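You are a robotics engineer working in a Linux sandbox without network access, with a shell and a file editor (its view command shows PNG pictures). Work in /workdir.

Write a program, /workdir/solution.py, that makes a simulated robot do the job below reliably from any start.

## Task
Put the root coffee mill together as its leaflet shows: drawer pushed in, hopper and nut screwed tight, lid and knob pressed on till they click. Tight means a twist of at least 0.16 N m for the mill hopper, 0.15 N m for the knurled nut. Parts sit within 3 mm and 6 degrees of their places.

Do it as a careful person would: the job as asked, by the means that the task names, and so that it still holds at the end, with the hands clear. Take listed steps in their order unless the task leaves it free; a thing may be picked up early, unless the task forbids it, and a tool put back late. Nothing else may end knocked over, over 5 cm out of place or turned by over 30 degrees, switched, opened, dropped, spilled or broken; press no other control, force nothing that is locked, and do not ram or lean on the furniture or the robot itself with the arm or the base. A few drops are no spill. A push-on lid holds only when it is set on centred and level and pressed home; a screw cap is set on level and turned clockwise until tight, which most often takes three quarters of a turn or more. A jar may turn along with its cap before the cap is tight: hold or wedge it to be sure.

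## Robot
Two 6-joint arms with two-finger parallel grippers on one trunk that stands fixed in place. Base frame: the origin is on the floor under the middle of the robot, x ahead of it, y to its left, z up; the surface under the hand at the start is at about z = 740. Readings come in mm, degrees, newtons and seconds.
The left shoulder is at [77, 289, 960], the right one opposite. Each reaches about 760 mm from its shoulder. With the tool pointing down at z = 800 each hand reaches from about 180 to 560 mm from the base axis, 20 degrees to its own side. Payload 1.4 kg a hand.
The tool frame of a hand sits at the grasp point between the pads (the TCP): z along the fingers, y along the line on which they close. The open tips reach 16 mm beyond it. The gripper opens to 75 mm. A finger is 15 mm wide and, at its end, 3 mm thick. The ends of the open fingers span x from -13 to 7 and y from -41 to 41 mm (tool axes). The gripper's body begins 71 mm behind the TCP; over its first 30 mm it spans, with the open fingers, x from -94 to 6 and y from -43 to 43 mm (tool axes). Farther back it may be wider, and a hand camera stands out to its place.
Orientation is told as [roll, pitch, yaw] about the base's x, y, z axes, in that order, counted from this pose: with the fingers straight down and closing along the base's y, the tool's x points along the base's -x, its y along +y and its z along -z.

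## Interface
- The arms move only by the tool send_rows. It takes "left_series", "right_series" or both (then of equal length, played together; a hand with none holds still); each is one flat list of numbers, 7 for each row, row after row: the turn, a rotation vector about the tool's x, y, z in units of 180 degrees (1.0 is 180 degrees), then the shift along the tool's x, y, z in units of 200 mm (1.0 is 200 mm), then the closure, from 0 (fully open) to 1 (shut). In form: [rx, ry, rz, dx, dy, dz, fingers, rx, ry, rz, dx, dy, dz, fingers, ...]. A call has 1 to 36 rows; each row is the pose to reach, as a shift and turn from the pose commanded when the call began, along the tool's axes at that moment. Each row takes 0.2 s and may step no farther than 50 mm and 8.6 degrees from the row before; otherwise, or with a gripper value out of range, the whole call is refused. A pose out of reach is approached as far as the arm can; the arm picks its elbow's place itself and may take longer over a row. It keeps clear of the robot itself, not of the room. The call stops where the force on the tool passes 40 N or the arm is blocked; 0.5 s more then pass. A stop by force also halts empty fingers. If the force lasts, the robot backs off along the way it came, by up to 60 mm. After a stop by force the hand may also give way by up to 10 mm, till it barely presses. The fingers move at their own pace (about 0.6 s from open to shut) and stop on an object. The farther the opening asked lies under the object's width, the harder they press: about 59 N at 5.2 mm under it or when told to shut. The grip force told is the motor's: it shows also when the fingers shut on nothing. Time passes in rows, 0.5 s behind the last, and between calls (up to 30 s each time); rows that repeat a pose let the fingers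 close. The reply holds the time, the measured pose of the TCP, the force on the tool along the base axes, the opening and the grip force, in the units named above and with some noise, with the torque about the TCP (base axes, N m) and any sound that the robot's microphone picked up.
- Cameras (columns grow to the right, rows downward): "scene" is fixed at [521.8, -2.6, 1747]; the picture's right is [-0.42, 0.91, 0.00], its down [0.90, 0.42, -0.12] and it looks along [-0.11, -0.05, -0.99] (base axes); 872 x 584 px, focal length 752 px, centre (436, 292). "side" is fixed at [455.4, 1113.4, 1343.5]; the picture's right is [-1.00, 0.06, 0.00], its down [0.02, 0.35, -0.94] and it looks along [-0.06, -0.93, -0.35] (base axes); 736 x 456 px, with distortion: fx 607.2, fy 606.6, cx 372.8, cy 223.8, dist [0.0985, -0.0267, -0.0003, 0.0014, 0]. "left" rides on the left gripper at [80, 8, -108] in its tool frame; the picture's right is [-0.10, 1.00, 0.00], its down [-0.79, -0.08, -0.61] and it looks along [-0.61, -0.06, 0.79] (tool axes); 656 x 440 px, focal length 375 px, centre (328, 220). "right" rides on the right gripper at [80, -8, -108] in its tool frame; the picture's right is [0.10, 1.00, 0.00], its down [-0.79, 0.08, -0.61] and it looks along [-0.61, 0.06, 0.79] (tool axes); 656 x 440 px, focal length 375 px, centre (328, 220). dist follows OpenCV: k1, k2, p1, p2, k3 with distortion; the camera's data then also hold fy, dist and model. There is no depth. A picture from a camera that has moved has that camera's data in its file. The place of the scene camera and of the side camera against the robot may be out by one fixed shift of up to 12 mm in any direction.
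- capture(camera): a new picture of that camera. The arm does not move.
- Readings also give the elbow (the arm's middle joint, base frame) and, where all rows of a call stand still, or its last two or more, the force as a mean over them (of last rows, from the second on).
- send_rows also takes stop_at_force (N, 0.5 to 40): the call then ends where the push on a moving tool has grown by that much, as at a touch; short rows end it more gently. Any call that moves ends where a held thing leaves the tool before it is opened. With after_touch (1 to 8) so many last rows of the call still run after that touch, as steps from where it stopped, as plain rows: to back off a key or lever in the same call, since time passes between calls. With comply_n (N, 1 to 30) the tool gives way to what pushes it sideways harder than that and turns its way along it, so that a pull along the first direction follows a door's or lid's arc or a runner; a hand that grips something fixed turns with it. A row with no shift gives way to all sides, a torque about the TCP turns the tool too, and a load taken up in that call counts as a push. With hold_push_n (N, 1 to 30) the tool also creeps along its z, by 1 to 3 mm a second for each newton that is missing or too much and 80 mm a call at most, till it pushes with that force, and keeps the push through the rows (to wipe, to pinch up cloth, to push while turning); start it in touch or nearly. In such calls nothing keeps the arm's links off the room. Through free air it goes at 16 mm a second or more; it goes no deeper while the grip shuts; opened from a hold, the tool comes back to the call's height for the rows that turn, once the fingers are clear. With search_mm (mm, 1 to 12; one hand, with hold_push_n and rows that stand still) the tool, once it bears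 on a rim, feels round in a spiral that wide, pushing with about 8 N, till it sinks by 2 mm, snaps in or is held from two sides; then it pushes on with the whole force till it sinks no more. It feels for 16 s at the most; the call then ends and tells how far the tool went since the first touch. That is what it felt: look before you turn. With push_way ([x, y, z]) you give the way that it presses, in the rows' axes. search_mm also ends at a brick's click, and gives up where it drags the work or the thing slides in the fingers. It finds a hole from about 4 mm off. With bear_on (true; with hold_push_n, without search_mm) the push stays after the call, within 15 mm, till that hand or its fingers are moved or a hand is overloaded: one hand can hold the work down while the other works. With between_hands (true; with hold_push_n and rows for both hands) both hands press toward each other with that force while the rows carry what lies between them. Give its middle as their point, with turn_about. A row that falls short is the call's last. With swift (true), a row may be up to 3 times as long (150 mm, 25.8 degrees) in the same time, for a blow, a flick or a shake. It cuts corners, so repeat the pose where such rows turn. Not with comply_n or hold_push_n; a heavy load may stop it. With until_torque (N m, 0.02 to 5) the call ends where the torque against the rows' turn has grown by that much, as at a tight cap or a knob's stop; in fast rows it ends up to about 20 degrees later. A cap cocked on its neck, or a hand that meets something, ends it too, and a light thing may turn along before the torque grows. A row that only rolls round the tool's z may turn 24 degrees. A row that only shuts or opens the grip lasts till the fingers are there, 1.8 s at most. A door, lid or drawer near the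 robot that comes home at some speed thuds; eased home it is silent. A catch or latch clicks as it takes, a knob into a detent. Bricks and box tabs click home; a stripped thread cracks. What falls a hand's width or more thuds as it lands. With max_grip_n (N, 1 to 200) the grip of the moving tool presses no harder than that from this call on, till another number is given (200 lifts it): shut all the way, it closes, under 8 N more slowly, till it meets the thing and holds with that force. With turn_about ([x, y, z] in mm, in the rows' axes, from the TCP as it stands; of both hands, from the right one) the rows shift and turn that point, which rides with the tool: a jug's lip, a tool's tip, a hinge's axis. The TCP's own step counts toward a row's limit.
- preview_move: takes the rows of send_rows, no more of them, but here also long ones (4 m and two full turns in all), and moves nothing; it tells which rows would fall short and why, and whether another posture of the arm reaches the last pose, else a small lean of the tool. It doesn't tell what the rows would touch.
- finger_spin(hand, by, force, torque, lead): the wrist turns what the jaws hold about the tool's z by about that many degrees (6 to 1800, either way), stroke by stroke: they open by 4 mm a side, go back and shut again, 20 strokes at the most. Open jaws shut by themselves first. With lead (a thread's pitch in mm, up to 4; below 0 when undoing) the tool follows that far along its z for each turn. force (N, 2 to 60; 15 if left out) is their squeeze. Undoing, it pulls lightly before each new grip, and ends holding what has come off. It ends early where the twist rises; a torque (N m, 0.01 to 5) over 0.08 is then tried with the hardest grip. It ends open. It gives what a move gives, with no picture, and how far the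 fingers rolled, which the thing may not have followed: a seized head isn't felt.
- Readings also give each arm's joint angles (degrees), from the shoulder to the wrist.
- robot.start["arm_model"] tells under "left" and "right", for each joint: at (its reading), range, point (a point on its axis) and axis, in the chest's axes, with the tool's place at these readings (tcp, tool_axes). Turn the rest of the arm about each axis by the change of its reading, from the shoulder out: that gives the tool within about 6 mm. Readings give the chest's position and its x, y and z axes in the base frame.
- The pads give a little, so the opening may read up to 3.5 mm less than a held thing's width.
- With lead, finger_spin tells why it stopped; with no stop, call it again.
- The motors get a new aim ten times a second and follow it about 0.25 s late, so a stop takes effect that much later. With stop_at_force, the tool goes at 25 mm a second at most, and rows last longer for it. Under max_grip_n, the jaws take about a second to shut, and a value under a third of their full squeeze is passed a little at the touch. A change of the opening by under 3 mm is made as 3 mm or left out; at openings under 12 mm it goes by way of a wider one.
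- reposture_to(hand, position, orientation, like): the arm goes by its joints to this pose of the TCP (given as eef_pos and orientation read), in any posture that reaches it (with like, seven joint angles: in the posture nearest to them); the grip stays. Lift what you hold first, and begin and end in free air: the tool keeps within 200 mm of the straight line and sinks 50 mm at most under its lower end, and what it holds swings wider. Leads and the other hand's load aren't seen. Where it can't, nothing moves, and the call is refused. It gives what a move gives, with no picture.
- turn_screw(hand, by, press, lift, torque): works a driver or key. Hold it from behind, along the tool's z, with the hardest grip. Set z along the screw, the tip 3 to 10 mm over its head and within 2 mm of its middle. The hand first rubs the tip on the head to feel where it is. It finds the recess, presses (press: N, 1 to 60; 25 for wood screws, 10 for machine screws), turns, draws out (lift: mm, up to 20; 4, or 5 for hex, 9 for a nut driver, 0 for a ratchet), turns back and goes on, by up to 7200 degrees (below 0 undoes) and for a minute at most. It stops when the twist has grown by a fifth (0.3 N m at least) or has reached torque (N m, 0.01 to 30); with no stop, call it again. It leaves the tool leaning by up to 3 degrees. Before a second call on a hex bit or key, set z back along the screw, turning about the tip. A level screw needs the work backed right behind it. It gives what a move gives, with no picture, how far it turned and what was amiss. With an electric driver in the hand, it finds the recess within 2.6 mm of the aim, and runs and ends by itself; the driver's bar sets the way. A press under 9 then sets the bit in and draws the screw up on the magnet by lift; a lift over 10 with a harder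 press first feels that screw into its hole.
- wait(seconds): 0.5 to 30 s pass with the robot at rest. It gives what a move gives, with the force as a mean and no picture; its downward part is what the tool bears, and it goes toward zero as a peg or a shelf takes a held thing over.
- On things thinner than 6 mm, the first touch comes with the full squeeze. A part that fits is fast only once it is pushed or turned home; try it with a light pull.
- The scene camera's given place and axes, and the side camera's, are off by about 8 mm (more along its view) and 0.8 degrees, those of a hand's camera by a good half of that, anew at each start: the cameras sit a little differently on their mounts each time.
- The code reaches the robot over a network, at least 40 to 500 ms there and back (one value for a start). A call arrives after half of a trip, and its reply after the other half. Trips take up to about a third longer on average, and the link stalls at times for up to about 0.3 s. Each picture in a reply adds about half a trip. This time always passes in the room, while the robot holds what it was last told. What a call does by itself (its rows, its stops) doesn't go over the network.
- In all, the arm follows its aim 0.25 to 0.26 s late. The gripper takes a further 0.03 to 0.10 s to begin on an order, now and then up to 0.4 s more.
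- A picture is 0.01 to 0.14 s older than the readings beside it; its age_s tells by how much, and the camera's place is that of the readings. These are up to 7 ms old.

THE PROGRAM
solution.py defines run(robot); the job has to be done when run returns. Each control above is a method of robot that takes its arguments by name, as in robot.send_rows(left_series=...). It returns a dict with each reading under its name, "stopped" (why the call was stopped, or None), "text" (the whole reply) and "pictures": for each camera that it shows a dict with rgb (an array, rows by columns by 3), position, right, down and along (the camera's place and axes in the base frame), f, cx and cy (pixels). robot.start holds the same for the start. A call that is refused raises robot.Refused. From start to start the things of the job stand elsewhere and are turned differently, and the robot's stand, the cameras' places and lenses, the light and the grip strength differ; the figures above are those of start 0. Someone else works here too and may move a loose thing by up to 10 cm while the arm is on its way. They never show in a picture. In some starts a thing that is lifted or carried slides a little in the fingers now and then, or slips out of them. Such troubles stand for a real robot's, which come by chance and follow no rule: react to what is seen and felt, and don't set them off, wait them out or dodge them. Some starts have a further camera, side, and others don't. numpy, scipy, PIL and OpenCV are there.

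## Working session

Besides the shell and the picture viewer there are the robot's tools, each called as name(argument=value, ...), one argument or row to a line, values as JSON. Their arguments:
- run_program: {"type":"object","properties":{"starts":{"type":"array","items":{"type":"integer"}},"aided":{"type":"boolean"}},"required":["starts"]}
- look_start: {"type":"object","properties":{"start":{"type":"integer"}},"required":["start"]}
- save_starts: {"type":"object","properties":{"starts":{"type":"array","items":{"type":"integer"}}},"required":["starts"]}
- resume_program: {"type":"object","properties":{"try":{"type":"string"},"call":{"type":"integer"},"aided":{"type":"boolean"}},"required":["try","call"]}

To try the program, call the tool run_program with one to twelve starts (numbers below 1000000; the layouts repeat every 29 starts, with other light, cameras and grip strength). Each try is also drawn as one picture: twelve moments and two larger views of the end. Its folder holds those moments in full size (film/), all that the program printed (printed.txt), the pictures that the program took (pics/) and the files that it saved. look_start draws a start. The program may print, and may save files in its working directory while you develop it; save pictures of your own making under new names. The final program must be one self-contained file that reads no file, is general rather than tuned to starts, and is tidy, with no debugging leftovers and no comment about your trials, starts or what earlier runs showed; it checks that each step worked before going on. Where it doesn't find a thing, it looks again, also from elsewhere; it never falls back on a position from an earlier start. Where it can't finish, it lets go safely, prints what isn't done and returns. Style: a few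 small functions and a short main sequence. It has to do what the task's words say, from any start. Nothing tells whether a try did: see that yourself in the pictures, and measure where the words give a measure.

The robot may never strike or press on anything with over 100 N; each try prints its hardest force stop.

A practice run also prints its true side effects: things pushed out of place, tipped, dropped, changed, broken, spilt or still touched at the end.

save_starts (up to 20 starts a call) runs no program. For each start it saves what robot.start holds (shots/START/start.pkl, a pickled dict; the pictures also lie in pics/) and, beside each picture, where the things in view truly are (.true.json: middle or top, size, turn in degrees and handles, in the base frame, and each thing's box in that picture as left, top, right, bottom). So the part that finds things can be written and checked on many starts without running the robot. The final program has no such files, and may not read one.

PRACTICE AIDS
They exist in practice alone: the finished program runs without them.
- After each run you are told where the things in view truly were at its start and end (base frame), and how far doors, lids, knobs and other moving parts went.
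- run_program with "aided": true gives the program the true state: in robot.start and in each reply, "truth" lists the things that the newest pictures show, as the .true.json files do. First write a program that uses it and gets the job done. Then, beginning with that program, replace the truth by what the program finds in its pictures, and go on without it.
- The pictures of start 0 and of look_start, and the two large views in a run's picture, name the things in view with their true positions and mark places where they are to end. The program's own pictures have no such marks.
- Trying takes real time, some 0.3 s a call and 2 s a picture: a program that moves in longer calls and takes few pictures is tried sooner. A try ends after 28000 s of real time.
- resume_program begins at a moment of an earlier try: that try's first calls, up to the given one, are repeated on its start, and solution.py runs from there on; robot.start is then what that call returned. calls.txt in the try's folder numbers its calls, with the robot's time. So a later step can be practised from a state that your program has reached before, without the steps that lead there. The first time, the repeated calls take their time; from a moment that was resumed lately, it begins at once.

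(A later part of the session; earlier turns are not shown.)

```bash
cd /workdir; cat src/1_geometry.py src/2_shapes.py
```

```text
"""Assembles the root coffee mill.

The scene camera finds the mill and its parts. The hand cameras fit edge models of them, which
also tells how far each arm truly is from its readings. Lengths are in mm, angles in degrees.
"""
from collections import Counter
from contextlib import suppress
from copy import copy
from dataclasses import dataclass, replace
from itertools import product
from operator import itemgetter

import cv2
import numpy as np
from numpy.linalg import inv, norm
from scipy.spatial.transform import Rotation

TABLE = 740.0
UP = np.array([0, 0, 1.0])
first = itemgetter(0)


class Trouble(Exception):
    """A step did not work."""


class OutOfReach(Trouble):
    """There is no way for an arm to look at a place."""


# ---------------------------------------------------------------- frames and kinematics

def shift(x=0.0, y=0.0, z=0.0):
    """4x4 translation; takes arrays too."""
    xyz = np.stack(np.broadcast_arrays(x, y, z), -1)
    pose = np.tile(np.eye(4), xyz.shape[:-1] + (1, 1))
    pose[..., :3, 3] = xyz
    return pose


def shift_by(vectors):
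    return shift(*np.moveaxis(vectors, -1, 0))


def spin(axis, angle):
    """4x4 rotation about 'x', 'y' or 'z'; takes an array of angles too."""
    i, j = {'x': (1, 2), 'y': (2, 0), 'z': (0, 1)}[axis]
    angle = np.radians(angle)
    pose = np.tile(np.eye(4), angle.shape + (1, 1))
    pose[..., i, i] = pose[..., j, j] = np.cos(angle)
    pose[..., j, i], pose[..., i, j] = np.sin(angle), -np.sin(angle)
    return pose


def from_vector(vector):
    """Pose from a shift and a rotation vector."""
    pose = shift(*vector[:3])
    pose[:3, :3] = Rotation.from_rotvec(vector[3:], degrees=True).as_matrix()
    return pose


def to_vector(pose):
    return np.concatenate([pose[..., :3, 3], Rotation.from_matrix(pose[..., :3, :3]).as_rotvec(degrees=True)], -1)


def difference(goal, pose):
    """Shift and turn from a pose to a goal, in base axes."""
    return np.concatenate([(goal - pose)[..., :3, 3], to_vector(goal @ inv(pose))[..., 3:]], -1)


def apply(pose, points):
    return np.asarray(points) @ np.swapaxes(pose[..., :3, :3], -1, -2) + pose[..., None, :3, 3]


def upright(x, y, z=TABLE, yaw=0.0):
    return shift(x, y, z) @ spin('z', yaw)


def bearing(vector):
    return np.degrees(np.arctan2(vector[..., 1], vector[..., 0]))


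def yaw_of(pose):
    return bearing(pose[..., :2, 0])


def tilt_of(pose):
    return np.degrees(np.arccos(np.clip(pose[..., 2, 2], -1, 1)))


def stands(pose):
    return tilt_of(pose) < 25


def wrap(angle, period=360):
    return (angle + period / 2) % period - period / 2


DOWN = spin('y', 180)
SHOULDER = {'left': np.array([60.0, 300.0, 960.0]), 'right': np.array([60.0, -300.0, 960.0])}
UPPER_ARM, FOREARM, STRAIGHT_ELBOW = 264.0, np.hypot(245, 60), 13.76
WRIST, WRIST_TO_TCP = 74.1, shift(44, 0, 166.2)
JOINT_LOW = np.array([-140, -80, 26, -87, -87, -117])    # with a straighter elbow, friction reads as a large force
JOINT_HIGH = np.array([140, 115, 170, 87, 87, 117])


def forearm(side, q):
    """Pose of the forearm, with its origin in the elbow, at these six joint angles."""
    return (shift(*SHOULDER[side]) @ spin('z', q[..., 0]) @ shift(20) @ spin('y', q[..., 1]) @ shift(z=UPPER_ARM)
            @ spin('y', q[..., 2] - 90))


def forward(side, q):
    """TCP pose at these six joint angles."""
    return (forearm(side, q) @ shift(245, 0, 60) @ spin('y', q[..., 3] - 90) @ shift(z=-WRIST)
            @ spin('x', q[..., 4]) @ spin('z', -q[..., 5]) @ DOWN @ WRIST_TO_TCP)


def inverse(side, pose):
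    """Joint angles for TCP poses; an elbow under STRAIGHT_ELBOW tells how far a pose is out of reach."""
    wrist = (pose @ inv(WRIST_TO_TCP))[..., :3, 3] - SHOULDER[side]
    base = bearing(wrist)
    local = spin('z', -base) @ pose
    lean = np.arctan2(local[..., 0, 2], -local[..., 2, 2])
    out = norm(wrist[..., :2], axis=-1) - 20 - WRIST * np.sin(lean)
    up = wrist[..., 2] + WRIST * np.cos(lean)
    cosine = (out ** 2 + up ** 2 - UPPER_ARM ** 2 - FOREARM ** 2) / (2 * UPPER_ARM * FOREARM)
    bend = np.arccos(np.clip(cosine, -1, 1))
    shoulder = np.degrees(np.arctan2(out, up) - np.arctan2(FOREARM * np.sin(bend), UPPER_ARM + FOREARM * np.cos(bend)))
    elbow = np.degrees(bend) + STRAIGHT_ELBOW - 100 * np.maximum(cosine - 1, 0)
    hand = spin('y', np.degrees(lean)) @ local
    return np.stack([base, shoulder, elbow, 180 - shoulder - elbow - np.degrees(lean),
                     np.degrees(np.arcsin(np.clip(local[..., 1, 2], -1, 1))),
                     np.degrees(np.arctan2(hand[..., 0, 1], -hand[..., 0, 0]))], -1)


# ---------------------------------------------------------------- shapes of the things

@dataclass
class Box:
    colour: str
    x: tuple
    y: tuple
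    z: tuple

    def corners(self):
        return np.array([(x, y, z) for x in self.x for y in self.y for z in self.z], float)

    def hides(self, points, rays):
        low, high = np.array([self.x, self.y, self.z]).T
        a, b = (low + 0.12 - points) / rays, (high - 0.12 - points) / rays
        return np.maximum(np.minimum(a, b).max(1), 0) < np.minimum(np.maximum(a, b).min(1), 1)

    def holds(self, points):
        low, high = np.array([self.x, self.y, self.z]).T
        return ((points > low) & (points < high)).all(1)

    def distance(self, points):
        low, high = np.array([self.x, self.y, self.z]).T
        return signed_distance(np.maximum(low - points, points - high))

    def edges(self, eye):
        corners = self.corners()
        return [line(corners[i], corners[i | bit]) for bit in (1, 2, 4) for i in range(8) if not i & bit]


@dataclass
class Round:
    """A cylinder, tube or cone about z. rims names its sharp circles: b(ottom), t(op), h(ole), u(nderside's hole)."""
    colour: str
    z: tuple
    radius: tuple
    rims: str = ''
    hole: float = 0.0
    x: float = 0.0

    def corners(self):
        return np.vstack([circle(r, z, self.x, 24)[:, :3] for r, z in zip(self.radius, self.z)])

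    def hides(self, points, rays):
        flat, along = points[:, :2] - (self.x, 0), rays[:, :2]
        a, b = ((z - points[:, 2]) / rays[:, 2] for z in (self.z[0] + 0.12, self.z[1] - 0.12))
        enter, leave = np.maximum(np.minimum(a, b), 0), np.minimum(np.maximum(a, b), 1)
        nearest = np.clip(-(flat * along).sum(1) / (along ** 2).sum(1), enter, np.maximum(enter, leave))
        hit, widest = False, 0
        for t in (nearest, enter, leave):
            radius = norm(flat + along * t[:, None], axis=1)
            hit |= radius < np.interp(points[:, 2] + t * rays[:, 2], self.z, self.radius) - 0.2
            widest = np.maximum(widest, radius)
        return (enter < leave) & hit & (widest > self.hole + 0.12)

    def distance(self, points):
        x, y, z = points.T
        return signed_distance(np.c_[np.hypot(x - self.x, y) - max(self.radius),
                                     np.maximum(self.z[0] - z, z - self.z[1])])

    def edges(self, eye):
        (z0, z1), (r0, r1) = self.z, self.radius
        rims = {'b': (r0, z0), 't': (r1, z1), 'h': (self.hole, z1), 'u': (self.hole, z0)}
        found = [circle(*rims[rim], self.x) for rim in self.rims]
        cosine = (r0 + (r1 - r0) * (eye[2] - z0) / (z1 - z0)) / np.hypot(eye[0] - self.x, eye[1])
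        for sign in (-1, 1) if abs(cosine) < 1 else ():
            angle = np.arctan2(eye[1], eye[0] - self.x) + sign * np.arccos(cosine)
            ends = [(self.x + r * np.cos(angle), r * np.sin(angle), z) for r, z in zip(self.radius, self.z)]
            found.append(line(*ends))
        return found


@dataclass
class Placed:
    """A whole shape as one solid of a larger shape."""
    shape: list
    pose: np.ndarray

    def hides(self, points, rays):
        return hidden(points, (points + rays)[0], [(self.shape, self.pose)])

    def edges(self, eye):
        edges = outline(self.shape, apply(inv(self.pose), [eye])[0])
        return [np.c_[apply(self.pose, edges[:, :3]), edges[:, 3:] @ self.pose[:3, :3].T]]


def signed_distance(beyond):
    return norm(np.maximum(beyond, 0), axis=1) + np.minimum(beyond.max(1), 0)


def corners_of(shape):
    return np.vstack([solid.corners() for solid in shape])


def middle_of(shape):
    corners = corners_of(shape)
    return (corners.min(0) + corners.max(0)) / 2


def resting(shape, place, turns):
    """Poses of a shape that rests on the table with its middle over a place, turned like these poses."""
    poses = shift_by(-turns[..., :3, 3]) @ turns @ shift_by(-middle_of(shape))
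    return shift(*place[:2], TABLE - apply(poses, corners_of(shape))[..., 2].min(-1)) @ poses


def line(a, b, step=1.5):
    """Points along a line, each with its direction."""
    a, b = np.array(a, float), np.array(b, float)
    count = max(2, int(norm(b - a) / step))
    points = a + np.outer((np.arange(count) + 0.5) / count, b - a)
    return np.c_[points, np.tile((b - a) / norm(b - a), (count, 1))]


def circle(radius, z, x=0.0, count=None):
    angle = np.linspace(0, 2 * np.pi, count or int(4.5 * radius + 8), endpoint=False)
    cos, sin = np.cos(angle), np.sin(angle)
    return np.c_[x + radius * cos, radius * sin, z + 0 * cos, -sin, cos, 0 * cos]


def lathe(colour, profile):
    """A smooth body from (z, radius) pairs."""
    return [Round(colour, (z0, z1), (r0, r1)) for (z0, r0), (z1, r1) in zip(profile, profile[1:])]


def hidden(points, eye, things):
    """Which points the (shape, pose) pairs hide from the eye."""
    result = np.zeros(len(points), bool)
    for shape, pose in things:
        local = apply(inv(pose), points)
        rays = apply(inv(pose), [eye]) - local + 1e-7
        for solid in shape:
            result |= solid.hides(local, rays)
    return result


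def outline(shape, eye):
    """Edge points of a shape with their directions; seams between flush boxes are left out."""
    boxes = [solid for solid in shape if isinstance(solid, Box)]
    found = [edge for solid in shape if not isinstance(solid, Box) for edge in solid.edges(eye)]
    if boxes:
        edges = np.vstack([edge for box in boxes for edge in box.edges(eye)])
        a, b = np.roll(edges[:, 3:], 1, 1) * 0.05, np.roll(edges[:, 3:], 2, 1) * 0.05
        filled = sum(np.any([box.holds(edges[:, :3] + step) for box in boxes], 0).astype(int)
                     for step in (a + b, a - b, b - a, -a - b))
        found.append(edges[filled % 2 == 1])
    return np.vstack(found)


BODY = [Box('wood', (-53.9, 53.9), (-53.9, 53.9), (0, 7.6)), Box('wood', (-44, 44), (-26, 26), (7.6, 11.2)),
        Box('wood', (-44, 44), (-44, -26), (7.6, 70.4)), Box('wood', (-44, 44), (26, 44), (7.6, 70.4)),
        Box('wood', (-44, -34), (-26, 26), (11.2, 45.2)), Box('wood', (-44, 44), (-26, 26), (45.2, 70.4)),
        Box('wood', (44, 44.2), (-25.3, 25.3), (52, 63.7)), Box('wood', (-50, 50), (-50, 50), (70.4, 80)),
        Round('steel', (80, 87.9), (23.05, 23.05), 'th', 19.2)]
LUGS = [Box('iron', (-11, 11), (-75, -53), (0, 2)), Box('iron', (-11, 11), (53, 75), (0, 2))]
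BLOCK = [Box('wood', (-28, 28), (-28, 28), (0, 16.7))]
LEAFLET, LEAFLET_LEAN = [Box('paper', (-150, 0), (-210, 210), (0, 320))], spin('y', -34)
TRUNK = [Box('dark', (-410, 410), (-100, 140), (0, 153)), *(Round('dark', (153, 280), (58, 58), x=x) for x in (-300, 300))]
TRUNK_POSE = upright(60, 0, yaw=90)
PARKED_ARMS = [Box('dark', y, (-170, 60), (150, 560)) for y in ((-720, -230), (230, 720))]
PIN = 65.5    # from the spindle to the crank's pin
TEETH = 18    # of the burr
SHAPES = {
    'drawer': [Box('wood', (-49, 25.2), (-25, -21.5), (0, 30)), Box('wood', (-49, 25.2), (21.5, 25), (0, 30)),
               Box('wood', (-49, -45.2), (-21.5, 21.5), (0, 30)), Box('wood', (-45.2, 25.2), (-21.5, 21.5), (0, 3.5)),
               Box('wood', (25.2, 31.7), (-29, 29), (0, 35.6)), Round('gold', (13, 23), (6.5, 6.5), x=42)],
    'spindle': [Round('steel', (0, 16.4), (4, 4), 'b'), Round('steel', (16.4, 34), (12.3, 7.3), 'bt'),
                Round('steel', (34, 89.3), (6, 6), 'bt'), Box('steel', (-3.6, 3.6), (-3.6, 3.6), (89.3, 95.4)),
                Round('steel', (96.2, 102.3), (2.9, 2.9), 'b'), Round('steel', (102.3, 103.5), (2.9, 2), 't')],
    'burr': [Round('iron', (0, 16), (18.9, 18.9), 'bthu', 14.9)],
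    'hopper': [Round('red', (0, 20), (29, 29), 'bu', 23.3), Round('red', (20, 50), (29, 29), 'th', 26)],
    'lid': [Round('iron', (0, 4.7), (25.6, 25.6), 'bu', 22), Round('iron', (4.7, 8.7), (29, 29), 'btu', 6.3),
            Round('iron', (8.7, 17.7), (13, 13), 'bth', 6.3)],
    'spacer': [Round('steel', (0, 9), (11.1, 11.1), 'bthu', 7.1)],
    'crank': [Box('iron', (-10, -3.85), (-10, 10), (0, 7.8)), Box('iron', (3.85, 10), (-10, 10), (0, 7.8)),
              Box('iron', (-3.85, 3.85), (-10, -3.85), (0, 7.8)), Box('iron', (-3.85, 3.85), (3.85, 10), (0, 7.8)),
              Box('iron', (10, 74), (-6.2, 6.2), (0.9, 6.9)), Round('steel', (6.9, 22), (3, 3), 'b', x=PIN),
              Round('steel', (22, 25.5), (3, 2), 't', x=PIN)],
    'nut': [Round('gold', (0, 10.8), (12.4, 12.4), 'btu', 3.3), Round('gold', (10.8, 13), (8.9, 7.8), 'b'),
            *lathe('gold', [(13, 7.8), (15.5, 5.6), (17, 1.5)])],
    'knob': [Round('red', (0, 6), (8.7, 10.4), 'bu', 3.3),
             *lathe('red', [(6, 10.4), (12, 12.2), (17, 12.5), (21, 12), (24, 11.4), (27, 9.2), (29.2, 3)])],
}

# One finger as the hand camera sees it, in tool axes, y counted from its pad.
FINGER = np.array([(-46, 2, -30), (-7.9, -0.3, 13.1), (4.6, 0.3, 16.2), (6, 2.6, 15.3), (5.9, 7.5, -11.8),
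                   (6.2, 23.2, -50.3), (6.2, 24, -70), (6.2, 0, -70), (-60, 0, -45)])
RAIL = np.array([(x, y, z) for x in (7, -10) for y in (-70, 70) for z in (-56, -90)])
SHUT_HAND = [Box('dark', (-20, 7), (-7, 7), (-5, 16)), Box('dark', (-47, 7), (-16, 16), (-30, -5)),
             Box('dark', (-94, 7), (-25, 25), (-55, -30)), Box('dark', (-94, 7), (-47, 47), (-260, -55)),
             Box('dark', (7, 108), (-25, 25), (-140, -95))]
FOREARM_POINTS = np.array([(x, 0, 40) for x in range(90, 250, 30)]), 38    # and the room that they need
MOUNT = {side: shift(79.85, 7.95 * sign, -108.2) @ spin('z', 90 + 5.6 * sign) @ spin('x', -37.72)
         for side, sign in (('left', 1), ('right', -1))}


def fingers(gap):
    return [(FINGER + (0, gap / 2, 0)) * (1, sign, 1) for sign in (-1, 1)]


def hand_points(gap, mount):
    """Points on the hand in tool axes, and the room that each needs."""
    levels = np.array([-15, -7, 2, 12, 22, 32, 42, 52])
    front, thick = np.interp(levels, (-15, 30, 52), (-9, -47, -92)), np.interp(levels, (-15, 12, 52), (3.5, 7.5, 24))
    finger = [(x, sign * (gap / 2 + y), -z) for z, far, outer in zip(levels, front, thick) for sign in (-1, 1)
              for x in np.linspace(6, far, int(3 - far / 14)) for y in (0, outer)]
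    palm = [(x, y, -71) for x in np.linspace(-94, 6, 7) for y in np.linspace(-45, 45, 7)]
    wrist = [circle(radius, z, -44, 12)[:, :3] for radius, z in ((45, -100), (35, -140), (50, -190), (50, -240))]
    stalk, camera = [(x, 0, -118) for x in range(0, 80, 10)], apply(mount, [(0, 0, -12)])
    groups = (finger, 1.0), (np.vstack([palm, *wrist]), 4.0), (stalk, 10.0), (camera, 25.0)
    return np.vstack([group for group, _ in groups]), np.concatenate([[room] * len(group) for group, room in groups])
```

```bash
cd /workdir; cat src/3_vision.py
```

```text
# ---------------------------------------------------------------- pictures

# log red/blue, log green/blue and log brightness against the table's paint, and their spread
COLOURS = {'table': ((0, 0, -0.1), (0.07, 0.05, 0.4)), 'dark': ((0.1, 0.03, -1.2), (0.25, 0.15, 0.4)),
           'iron': ((0.24, 0.08, -0.4), (0.08, 0.05, 0.35)), 'steel': ((0.26, 0.1, 0.5), (0.13, 0.07, 0.35)),
           'wood': ((0.64, 0.29, -0.2), (0.16, 0.09, 0.5)), 'red': ((0.95, 0.1, -0.5), (0.3, 0.09, 0.6)),
           'gold': ((1.15, 0.76, -0.1), (0.35, 0.22, 0.6))}


class View:
    """A picture with its camera's pose; blind marks the pixels that the hand itself covers."""

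    def __init__(self, picture, pose=None):
        self.rgb = np.asarray(picture['rgb'], np.float32)
        self.focal, self.centre = picture['f'], np.array([picture['cx'], picture['cy']]) - 0.5
        self.pose = pose
        if pose is None:
            self.pose = shift(*picture['position'])
            self.pose[:3, :3] = np.array([picture['right'], picture['down'], picture['along']]).T
        self.blind = np.zeros(self.rgb.shape[:2], np.uint8)
        self._slopes, self._colours = {}, None

    def pixels(self, points):
        local = apply(inv(self.pose), points)
        return local[..., :2] / np.maximum(local[..., 2:], 10) * self.focal + self.centre

    def rays(self, pixels):
        rays = np.c_[(pixels - self.centre) / self.focal, np.ones(len(pixels))] @ self.pose[:3, :3].T
        return rays / norm(rays, axis=1, keepdims=True)

    def on_level(self, pixels, z):
        rays = self.rays(pixels)
        return self.pose[:3, 3] + rays * (z - self.pose[2, 3]) / rays[:, 2:]

    def sample(self, image, pixels, outside=0):
        maps = pixels.astype(np.float32).reshape(len(pixels), -1, 2)
        return cv2.remap(image, maps, None, cv2.INTER_LINEAR, borderValue=outside)

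    def sees(self, points):
        return self.sample(self.blind, self.pixels(points), outside=1)[:, 0] == 0

    def contrast(self, pixels, normals, blur=0.7):
        """Slope of the colours across an edge: all of it, and its excess over the slope along the edge."""
        if blur not in self._slopes:
            smooth = cv2.GaussianBlur(np.sqrt(self.rgb + 8), (0, 0), blur)
            self._slopes[blur] = [cv2.Scharr(smooth, -1, i, 1 - i) * blur / 22 for i in (1, 0)]
        gx, gy = (self.sample(slope, pixels) for slope in self._slopes[blur])
        nx, ny = normals.T.astype(np.float32)[:, :, None, None]
        across, along = norm(gx * nx + gy * ny, axis=2), norm(gx * ny - gy * nx, axis=2)
        return across, np.maximum(across - along, 0)

    def changes(self, before):
        """The pixels that differ from an earlier picture of the same fixed camera."""
        step = np.subtract(*(np.log(cv2.GaussianBlur(view.rgb, (0, 0), 1.2) + 15) for view in (self, before)))
        step = abs(step - np.median(step, (0, 1))).max(2)
        return step > 0.08 + 3 * np.median(step)

    def colours(self):
        """For each colour, how likely each pixel shows it."""
        if self._colours is None:
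            log = np.log(cv2.GaussianBlur(self.rgb, (0, 0), 0.8) + 6)
            tone = np.dstack([log[..., 0] - log[..., 2], log[..., 1] - log[..., 2], log.mean(2)])
            lit = tone[tone[..., 2] > np.percentile(tone[..., 2], 20)][::7]
            paint = np.percentile(lit, 6, axis=0)
            for _ in range(4):
                paint = np.median(lit[abs(lit[:, 0] - paint[0]) < 0.07], axis=0)
            odds = {name: np.exp(-0.5 * (((tone - paint - mean) / spread) ** 2).sum(2)).astype(np.float32)
                    for name, (mean, spread) in COLOURS.items()}
            total = sum(odds.values()) + 0.005
            self._colours = {name: odd / total for name, odd in odds.items()}
        return self._colours


class HandView(View):
    """A picture of a hand camera. What lies between the pads is hidden only by the fronts of the fingers."""

    def __init__(self, picture, mount, gap):
        super().__init__(picture, mount)
        self.mount, self.gap, self.fronts = mount, gap, self.blind.copy()
        for points in [*fingers(gap), RAIL]:
            fill(self.blind, self.pixels(points), 1)
            fill(self.fronts, self.pixels(points[points[:, 0] > 0]), 1)
        self.blind, self.fronts = (cv2.dilate(mask, np.ones((size, size), np.uint8))
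                                   for mask, size in ((self.blind, 7), (self.fronts, 5)))

    def sees(self, points):
        between = abs(apply(self.mount @ inv(self.pose), points)[:, 1]) < self.gap / 2
        return super().sees(points) | between & (self.sample(self.fronts, self.pixels(points), outside=1)[:, 0] == 0)


def fill(image, pixels, value):
    hull = cv2.convexHull(np.round(np.clip(pixels, -2000, 3000) * 16).astype(np.int32))
    cv2.fillConvexPoly(image, hull, value, shift=4)


def paint(view, shape, pose, image, corner=(0, 0)):
    """Draws a shape into an image as numbers of colours, counted from 1."""
    names = list(COLOURS)
    for solid in shape:
        fill(image, view.pixels(apply(pose, solid.corners())) - corner, 1 + names.index(solid.colour))
        level = stands(pose) or len(shape) == 1 and tilt_of(pose) > 155
        if 'h' in getattr(solid, 'rims', '') and solid.colour != 'red' and level:
            hole = circle(solid.hole * 0.85, solid.z[int(stands(pose))])[:, :3]
            fill(image, view.pixels(apply(pose, hole)) - corner, 1 + names.index('dark'))


def silhouette(view, shape, pose):
    image = np.zeros_like(view.blind)
    paint(view, shape, pose, image)
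    return image > 0


def likeness(view, shape, pose, slack, level=True):
    """How well a shape's colours match near this pose: (score, better pose), moved level or across the view."""
    scale = view.focal / norm(pose[:3, 3] - view.pose[:3, 3])
    pixels = view.pixels(apply(pose, corners_of(shape)))
    rim, slack = int(7 * scale) + 1, int(slack * scale) + 1
    low, high = np.floor(pixels.min(0)).astype(int) - rim, np.ceil(pixels.max(0)).astype(int) + rim
    if (high - low).max() > 700:
        return 0.0, pose
    drawn = np.zeros((high - low)[::-1], np.uint8)
    paint(view, shape, pose, drawn, low)
    around = cv2.distanceTransform((drawn == 0).astype(np.uint8), cv2.DIST_L2, 3)
    window = np.dstack(np.meshgrid(*(np.arange(a - slack, b + slack) for a, b in zip(low, high))))
    known = 1 - view.sample(view.blind, window, outside=1).astype(np.float32)
    colours = view.colours()

    def share(image, region):
        image = known * view.sample(image, window) + 0.4 * (1 - known)
        return cv2.matchTemplate(image, region.astype(np.float32), cv2.TM_CCORR) / region.sum()

    regions = {name: drawn == 1 + i for i, name in enumerate(COLOURS) if (drawn == 1 + i).any()}
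    weights = {name: np.sqrt(region.sum()) for name, region in regions.items()}
    images = {**colours, 'dark': colours['dark'] + 0.6 * (colours['table'] + colours['iron']),
              'iron': colours['iron'] + 0.5 * colours['dark']}
    inside = sum(weights[name] * share(images[name], region) for name, region in regions.items())
    main = max(weights, key=weights.get)
    outside = share(colours['table'] + 0.5 * (1 - colours['table'] - colours[main]), (around > 1) & (around < rim))
    _, score, _, best = cv2.minMaxLoc(inside / sum(weights.values()) * outside)
    middle = apply(pose, [middle_of(shape)])
    pixel, eye = view.pixels(middle) + best - slack, view.pose[:3, 3]
    place = view.on_level(pixel, middle[0, 2]) if level else eye + view.rays(pixel) * norm(middle - eye)
    return score, shift_by((place - middle)[0]) @ pose


def search(view, shape, near, radius, turns, claimed=0):
    """Scores and poses of a shape on the table by its colours, best first; turns are the ways in which it may lie."""
    narrow, wide, height = np.ptp(apply(turns[0], corners_of(shape)), axis=0)
    narrow, wide = sorted((narrow, wide))
    steps = np.arange(-radius, radius + 1, 2.0)
    grid = np.dstack([*np.meshgrid(near[0] + steps, near[1] + steps), np.full((len(steps),) * 2, TABLE + height / 2)])
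    colours, pixels = view.colours(), view.pixels(grid)
    wanted = view.sample(colours[shape[0].colour] * ((view.blind | claimed) == 0), pixels)
    table = view.sample(colours['table'], pixels)
    response = cv2.GaussianBlur(wanted, (0, 0), narrow / 7) * cv2.GaussianBlur(table, (0, 0), wide / 3)
    peaks = (response == cv2.dilate(response, np.ones((11, 11)))) & (response > 0.02)

    def likeliest(place, options, slack):
        return max((likeness(view, shape, pose, slack) for pose in resting(shape, place, options)), key=first)

    found = [likeliest(place, turns, wide / 3 + 4) for place in grid[peaks][np.argsort(-response[peaks])[:14]]]
    found = sorted(found, key=first, reverse=True)[:4]
    for yaws in [(-7, 0, 7), (-3, 0, 3)] if len(turns) > 1 else [(0,)] * 2:
        found = [likeliest(apply(pose, [middle_of(shape)])[0], spin('z', yaws) @ pose, 6) for _, pose in found]
    return sorted(found, key=first, reverse=True)


@dataclass
class Fit:
    pose: np.ndarray
    certainty: np.ndarray    # information matrix of a small move in the thing's own axes
    support: float           # share of its visible edge points that the picture confirms
    count: int               # number of visible edge points


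def merit(found):
    return (found.support - 0.3) * found.count


def edges_in_view(view, shape, pose, others):
    eye = view.pose[:3, 3]
    edges = shape if isinstance(shape, np.ndarray) else outline(shape, apply(inv(pose), [eye])[0])
    points = apply(pose, edges[:, :3])
    solids = [] if isinstance(shape, np.ndarray) else [(shape, pose)]
    return edges[view.sees(points) & ~hidden(points, eye, solids + list(others))]


def project_edges(view, edges, pose):
    """Pixels and normals of edge points, and how the pixels follow a small move of the thing."""
    pixels = view.pixels(apply(pose, edges[:, :3]))
    along = view.pixels(apply(pose, edges[:, :3] + 0.1 * edges[:, 3:])) - pixels
    normals = along[:, ::-1] * (1, -1) / (norm(along, axis=1, keepdims=True) + 1e-9)
    moved = [view.pixels(apply(pose @ from_vector(0.01 * step), edges[:, :3])) for step in np.eye(6)]
    return pixels, normals, np.stack([(m - pixels) / 0.01 for m in moved], -1)


def nearest_edges(view, pixels, normals, width):
    """Distance to the likeliest edge along each normal, and its weight."""
    offsets = np.arange(-width - 1, width + 1.1, 0.5)
    slope, strength = view.contrast(pixels[:, None] + normals[:, None] * offsets[:, None], normals)
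    peak = (slope[:, 1:-1] >= slope[:, :-2]) & (slope[:, 1:-1] > slope[:, 2:])
    strength = strength[:, 1:-1] * peak
    best = (strength / (strength + 0.25) * np.exp(-0.5 * (offsets[1:-1] / (0.6 * width)) ** 2)).argmax(1)
    rows = np.arange(len(best))
    left, top, right = (slope[rows, best + i] for i in range(3))
    distance = offsets[best + 1] + 0.25 * np.clip((right - left) / np.maximum(2 * top - left - right, 1e-6), -1, 1)
    strength = strength[rows, best] ** 2
    return distance, strength / (strength + 0.015) / (1 + (distance / max(0.6, width / 4)) ** 2) ** 1.5


def confirmed(view, shape, pose, others):
    """How much more of a shape's outline lies on edges of the picture than by chance."""
    edges = edges_in_view(view, shape, pose, others)
    if len(edges) < 12:
        return 0.0
    pixels, normals, _ = project_edges(view, edges, pose)
    return (nearest_edges(view, pixels, normals, 4)[1] - 0.15).sum()


def rough_fit(view, edges, pose, doubt):
    """Random search within the doubt for the move that lays most edge points on edges."""
    random = np.random.default_rng(0)
    pixels, normals, follow = project_edges(view, edges[::len(edges) // 160 + 1], pose)
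    mean, cover = np.zeros(6), doubt
    for blur in (3, 3, 1.5, 1.5, 1.5, 0.7):
        moves = np.vstack([mean, random.multivariate_normal(mean, cover, 1200)])
        strength = view.contrast(pixels[:, None] + np.einsum('nik,mk->nmi', follow, moves), normals, blur)[1]
        score = (strength / (strength + 0.2)).mean(0) - 0.003 * (moves @ inv(doubt) * moves).sum(1)
        best = moves[np.argsort(-score)[:30]]
        mean, cover = best[:5].mean(0), np.cov(best.T) + 0.1 * cover
    return pose @ from_vector(best[0])


def spread(*sigmas):
    return np.diag(np.square(sigmas, dtype=float))


def fit(view, shape, guess, doubt, others=()):
    """Lays a shape's edges on the picture; doubt is the covariance of the guess in its own axes."""
    best = Fit(guess, np.zeros((6, 6)), 0.0, 0)
    prior = inv(doubt)
    edges = edges_in_view(view, shape, guess, others)
    for pose in (guess, rough_fit(view, edges, guess, doubt)) if len(edges) > 12 else ():
        for step, width in enumerate((5, 4, 4, 3, 3, 2, 2, 2, 2)):
            if step % 3 == 0:
                edges = edges_in_view(view, shape, pose, others)
            if len(edges) <= 12:
                break
            pixels, normals, follow = project_edges(view, edges, pose)
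            distance, weight = nearest_edges(view, pixels, normals, width)
            rows = np.einsum('ni,nik->nk', normals, follow)
            certainty = rows.T @ (rows * weight[:, None])
            pull = rows.T @ (weight * distance) + prior @ to_vector(inv(pose) @ guess)
            pose = pose @ from_vector(np.linalg.solve(certainty + prior, pull))
        else:
            best = max(best, Fit(pose, certainty, weight.mean(), len(edges)), key=lambda f: f.support)
    return best
```

```bash
cd /workdir; cat src/4_arm.py
```

```text
# ---------------------------------------------------------------- the arms

ROW_LIMIT = np.array([45.0, 8.0])
STIFFNESS = np.array([80, 80, 80, 10, 10, 10.0])    # N m per radian
# How far the arm may be from its readings: six joint offsets and the shift of its base.
ERROR_SPREAD = np.array([2, 2, 2, 2, 2, 2, 15, 15, 3.0])


def jacobian(function, x):
    """How a pose follows the entries of x, in base axes."""
    return difference(function(x + 1e-3 * np.eye(len(x))), function(x)).T / 1e-3


def step_sizes(poses):
    """Length and turn of each step of a path."""
    steps = to_vector(inv(poses[:-1]) @ poses[1:])
    return np.c_[norm(steps[:, :3], axis=1), norm(steps[:, 3:], axis=1)]


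def sag(q):
    """How far the command has to lie beyond the joints to hold them at these angles."""
    upper_arm, hand = np.sin(np.radians([q[..., 1], q[..., 1:4].sum(-1)]))[..., None]
    return upper_arm * (0, -0.66, 0, 0, 0, 0) + hand * (0, 0, 0, -0.5, 0, 0) + (0, 0.15, -0.25, 0.15, 0, 0)


def resample(path, marks, places):
    return np.stack([np.interp(places, marks, joint) for joint in path.T], -1)


class Arm:
    """An arm with its readings, the estimate of its errors, and moves that make up for its friction."""

    def __init__(self, robot, side):
        self.robot, self.side = robot, side
        self.errors, self.doubt = np.zeros(len(ERROR_SPREAD)), np.diag(ERROR_SPREAD ** 2)
        self.closure, self.mount, self.clicks = 0.0, MOUNT[side], 0
        self.read(robot.start)
        self.seen_at = self.command = self.q
        self.command_doubt, self.cut_short, self.mishaps = 0.1, None, []
        self.other, self.caution = None, np.zeros(6)

    def read(self, reply):
        side = self.side
        sign = 1 if side == 'right' else -1
        q = np.delete(reply[side + '_joint angles'], 2) * (sign, 1, 1, 1, -sign, sign) + (0, 0, 0, 0, 90 * sign, 0)
        follow = jacobian(lambda angles: forward(side, angles), q)[:3]
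        missing = reply[side + '_eef_pos'] - forward(side, q)[:3, 3]
        self.q = q + follow.T @ np.linalg.solve(follow @ follow.T + np.eye(3), missing)
        self.gap, self.twist, self.reply = reply[side + '_finger_gap'], reply[side + '_ft_torque'][2], reply
        self.clicks += any(sound in str(reply.get('heard')) for sound in ('snap', 'click'))

    def pose_at(self, q, errors=None):
        """True TCP pose at these joint readings."""
        errors = self.errors if errors is None else errors
        return shift(*errors[..., 6:9].T) @ forward(self.side, q + errors[..., :6])

    def joints_for(self, poses):
        return inverse(self.side, shift(*-self.errors[6:9]) @ poses) - self.errors[:6]

    @property
    def pose(self):
        return self.pose_at(self.q)

    @property
    def rest(self):
        """The command that keeps the arm where it is."""
        return self.q + sag(self.q)

    @property
    def limits(self):
        """The range of the readings. A joint that truly lies beyond its reading meets its stop earlier."""
        beyond = 1.7 * self.errors[:6]
        return JOINT_LOW + np.maximum(-beyond, 0) + self.caution, JOINT_HIGH - np.maximum(beyond, 0) - self.caution

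    def room_to_limits(self, q):
        low, high = self.limits
        return np.minimum(q - low, high - q).min(-1)

    def play(self, aims, **options):
        """Commands joint angles, one row each unless they lie too far apart. Tells why if the call is cut short."""
        aims = np.vstack([self.command, aims])
        marks = np.r_[0, np.cumsum(np.ceil((step_sizes(forward(self.side, aims)) / ROW_LIMIT).max(1) + 1e-6))]
        poses = forward(self.side, resample(aims, marks, np.arange(marks[-1] + 1)))
        self.command = aims[-1]
        for begin in range(0, len(poses) - 1, 36):
            moves = to_vector(inv(poses[begin]) @ poses[begin + 1:begin + 37])
            rows = np.c_[moves[:, 3:] / 180, moves[:, :3] / 200, np.full(len(moves), self.closure)]
            reply = self.robot.send_rows(**{self.side + '_series': rows.ravel().tolist()}, **options)
            self.read(reply)
            self.other.read(reply)
            if reply['stopped'] or 'out of reach' in reply['text']:
                for arm in (self, self.other) if reply['stopped'] else (self,):
                    arm.command, arm.command_doubt = arm.rest, 4.0
                self.caution[3:] = min(self.caution[3] + 3 * ('at its end' in reply['text']), 12)
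                self.cut_short = reply['stopped'] or 'out of reach'
                return self.cut_short
        return None

    def tremor(self, rows):
        """A fading to and fro of the command, about as wide as the joints' friction, which keeps them from sticking."""
        reach = norm(self.pose[:2, 3] - SHOULDER[self.side][:2])
        fading = np.interp(np.arange(rows), (rows - 13, rows - 2, rows - 1), (1.3, 0.9, 0))
        signs = (-1.0) ** (np.arange(rows)[::-1] + 1 >> 1)
        return np.outer(fading * signs, (0.35, 0.5 + 0.0021 * reach, -0.95, 0.85, 0.75, 0.55))

    def follow(self, path, speed=30.0, free=True):
        """Follows joint angles at so many mm a row. A move that ends free shows where the command truly is."""
        if self.cut_short and not self.play(self.command + self.tremor(10)):
            self.command, self.cut_short = self.rest, None
        path = np.vstack([self.command, path + sag(np.array(path))])
        path = resample(path, np.arange(len(path)), np.linspace(0, len(path) - 1, 4 * len(path) - 3))
        marks = np.r_[0, np.cumsum((step_sizes(forward(self.side, path)) / (speed, speed / 4.5)).max(1) + 1e-6)]
        count = int(marks[-1]) + 2
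        pace = np.r_[np.minimum(np.minimum(np.arange(count), np.arange(count)[::-1]) + 1, 3), np.zeros(12)]
        aims = resample(path, marks, marks[-1] * np.cumsum(pace) / pace.sum())
        rows = len(aims) if speed < 15 else 13
        aims[-rows:] += self.tremor(rows)
        if self.play(aims):
            raise Trouble(f'the {self.side} arm did not arrive: {self.cut_short}')
        self.command_doubt += 0.03 ** 2 + (0.005 * abs(path[-1] - path[0]).max()) ** 2
        if free:
            miss = self.rest - self.command
            self.command_doubt += 0.3 * max(np.mean(miss ** 2) - 0.3 ** 2, 0)
            share = self.command_doubt / (self.command_doubt + 0.3 ** 2)
            self.command, self.command_doubt = self.command + share * miss, (1 - share) * self.command_doubt

    def move(self, goal, point=np.eye(4), speed=8.0, free=True):
        """Moves a frame on the tool straight to a goal."""
        start = self.pose @ point
        way = to_vector(inv(start) @ goal)
        poses = np.array([start @ from_vector(way * share) for share in np.linspace(0.2, 1, 5)])
        path = self.joints_for(poses @ inv(point))
        if self.room_to_limits(path[-1]) < -3:
            raise Trouble(f'a pose is out of reach of the {self.side} arm')
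        self.follow(path, speed, free)

    def raised(self, pose, heights, elbow=38):
        """Joint angles with a pose lifted by these heights, drawn in where the elbow would get too straight."""
        outward = pose[:2, 3] - SHOULDER[self.side][:2]
        pull = -np.outer(outward / norm(outward), np.arange(0, 300, 2))
        q = self.joints_for(shift(*pull, np.array(heights)[:, None]) @ pose)
        elbow = max(min(self.joints_for(pose)[2] - 0.1, elbow), JOINT_LOW[2])
        return np.clip(q[np.arange(len(q)), (q[..., 2] >= elbow).argmax(1)], *self.limits)

    def lift(self, height, over=None):
        """Rises slowly to a height over a pose, by default the present one."""
        over = self.pose if over is None else over
        self.follow(self.raised(over, np.linspace((self.pose - over)[2, 3], height, 6)[1:], 0), speed=8)

    def is_at(self, goal, within, point=np.eye(4)):
        """Whether a frame on the tool is at a goal: sideways, in height and in angle."""
        error = difference(goal, self.pose @ point)
        return norm(error[:2]) < within[0] and abs(error[2]) < within[1] and norm(error[3:]) < within[2]

    def settle(self, goal, within):
        for count in range(4):
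            if not self.is_at(goal, within):
                self.move(goal)
            if count and not self.is_at(goal, (8, 12, 6)):
                self.command_doubt = 4.0
                raise Trouble(f'the {self.side} hand is held up')

    def preload(self, force, point=np.eye(4)):
        """How far the command must lie beyond the joints for a frame on the tool to push with a force."""
        levers = jacobian(lambda q: self.pose_at(q) @ point, self.q)[:3] * np.degrees(1e-3)
        return np.degrees(force @ levers / STIFFNESS)

    def lean(self, force, point):
        """Pushes with a frame on the tool, trembling so that it does not stick."""
        if self.play(self.rest + self.preload(force, point) + self.tremor(12)):
            raise Trouble(f'the {self.side} arm was stopped: {self.cut_short}')

    def relax(self):
        """Takes the strain out of a hand that is in touch."""
        self.play(np.linspace(self.command, self.rest, 4)[1:])

    def set_gap(self, gap, **options):
        self.closure = float(np.clip(1 - gap / 75, 0, 1))
        self.play([self.command] * 2, **options)

    def reluctance(self, poses):
        """A cost for TCP poses that are like those at which something went wrong."""
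        return sum(4 * np.exp(-((poses - pose)[..., :3, :] ** 2).sum(-2) @ (12, 12, 12, 60.0 ** -2))
                   for pose in self.mishaps)

    def look(self):
        """A picture of the hand camera, placed by the present estimate."""
        view = HandView(self.robot.capture(camera=self.side)['pictures'][self.side], self.mount, self.gap)
        view.pose = self.pose @ self.mount
        return view

    def calibrate_camera(self):
        """Finds how the camera sits on the hand from the outline of the fingers."""
        view = View(self.robot.capture(camera=self.side)['pictures'][self.side], MOUNT[self.side])
        edges = np.vstack([line(a, b) for finger in fingers(self.gap) for a, b in zip(finger[:5], finger[1:6])])
        found = fit(view, edges, np.eye(4), spread(4.5, 3, 5.5, 0.25, 0.25, 0.25))
        self.mount = inv(found.pose) @ MOUNT[self.side]
        return found.support

    def appearance(self, pose):
        """How a thing at this pose seems to move with each of the arm's errors."""
        moved = self.pose @ inv(self.pose_at(self.q, self.errors + 1e-3 * np.eye(len(self.errors)))) @ pose
        return to_vector(inv(pose) @ moved).T / 1e-3

    def doubt_of(self, pose):
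        follow = self.appearance(pose)
        return follow @ self.doubt @ follow.T

    def observe(self, view, shape, pose, freedom, others=(), guess=None, least=0.3):
        """Fits a thing that is at this pose but for its freedom, and corrects the errors, the view and that pose.

        Returns None if the picture does not confirm the thing.
        """
        travelled, self.seen_at = min(abs(self.q - self.seen_at).max(), 60), self.q
        self.doubt[:6, :6] += np.eye(6) * (0.07 ** 2 + (0.01 * travelled) ** 2)
        found = fit(view, shape, pose if guess is None else guess, self.doubt_of(pose) + freedom, others)
        if found.support < least:
            return None
        in_tool, start, offset = inv(self.pose) @ found.pose, self.errors, np.zeros(6)
        noise = inv(found.certainty / 3 + 1e-4 * np.eye(6))
        for _ in range(3):
            follow, now = self.appearance(pose), pose @ from_vector(offset)
            gain = inv(follow @ self.doubt @ follow.T + freedom + noise)
            miss = to_vector(inv(now) @ self.pose @ in_tool) + follow @ (self.errors - start) + offset
            self.errors, offset = start + self.doubt @ follow.T @ gain @ miss, freedom @ gain @ miss
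        self.doubt -= self.doubt @ follow.T @ gain @ follow @ self.doubt
        view.pose = self.pose @ self.mount
        return pose @ from_vector(offset)
```

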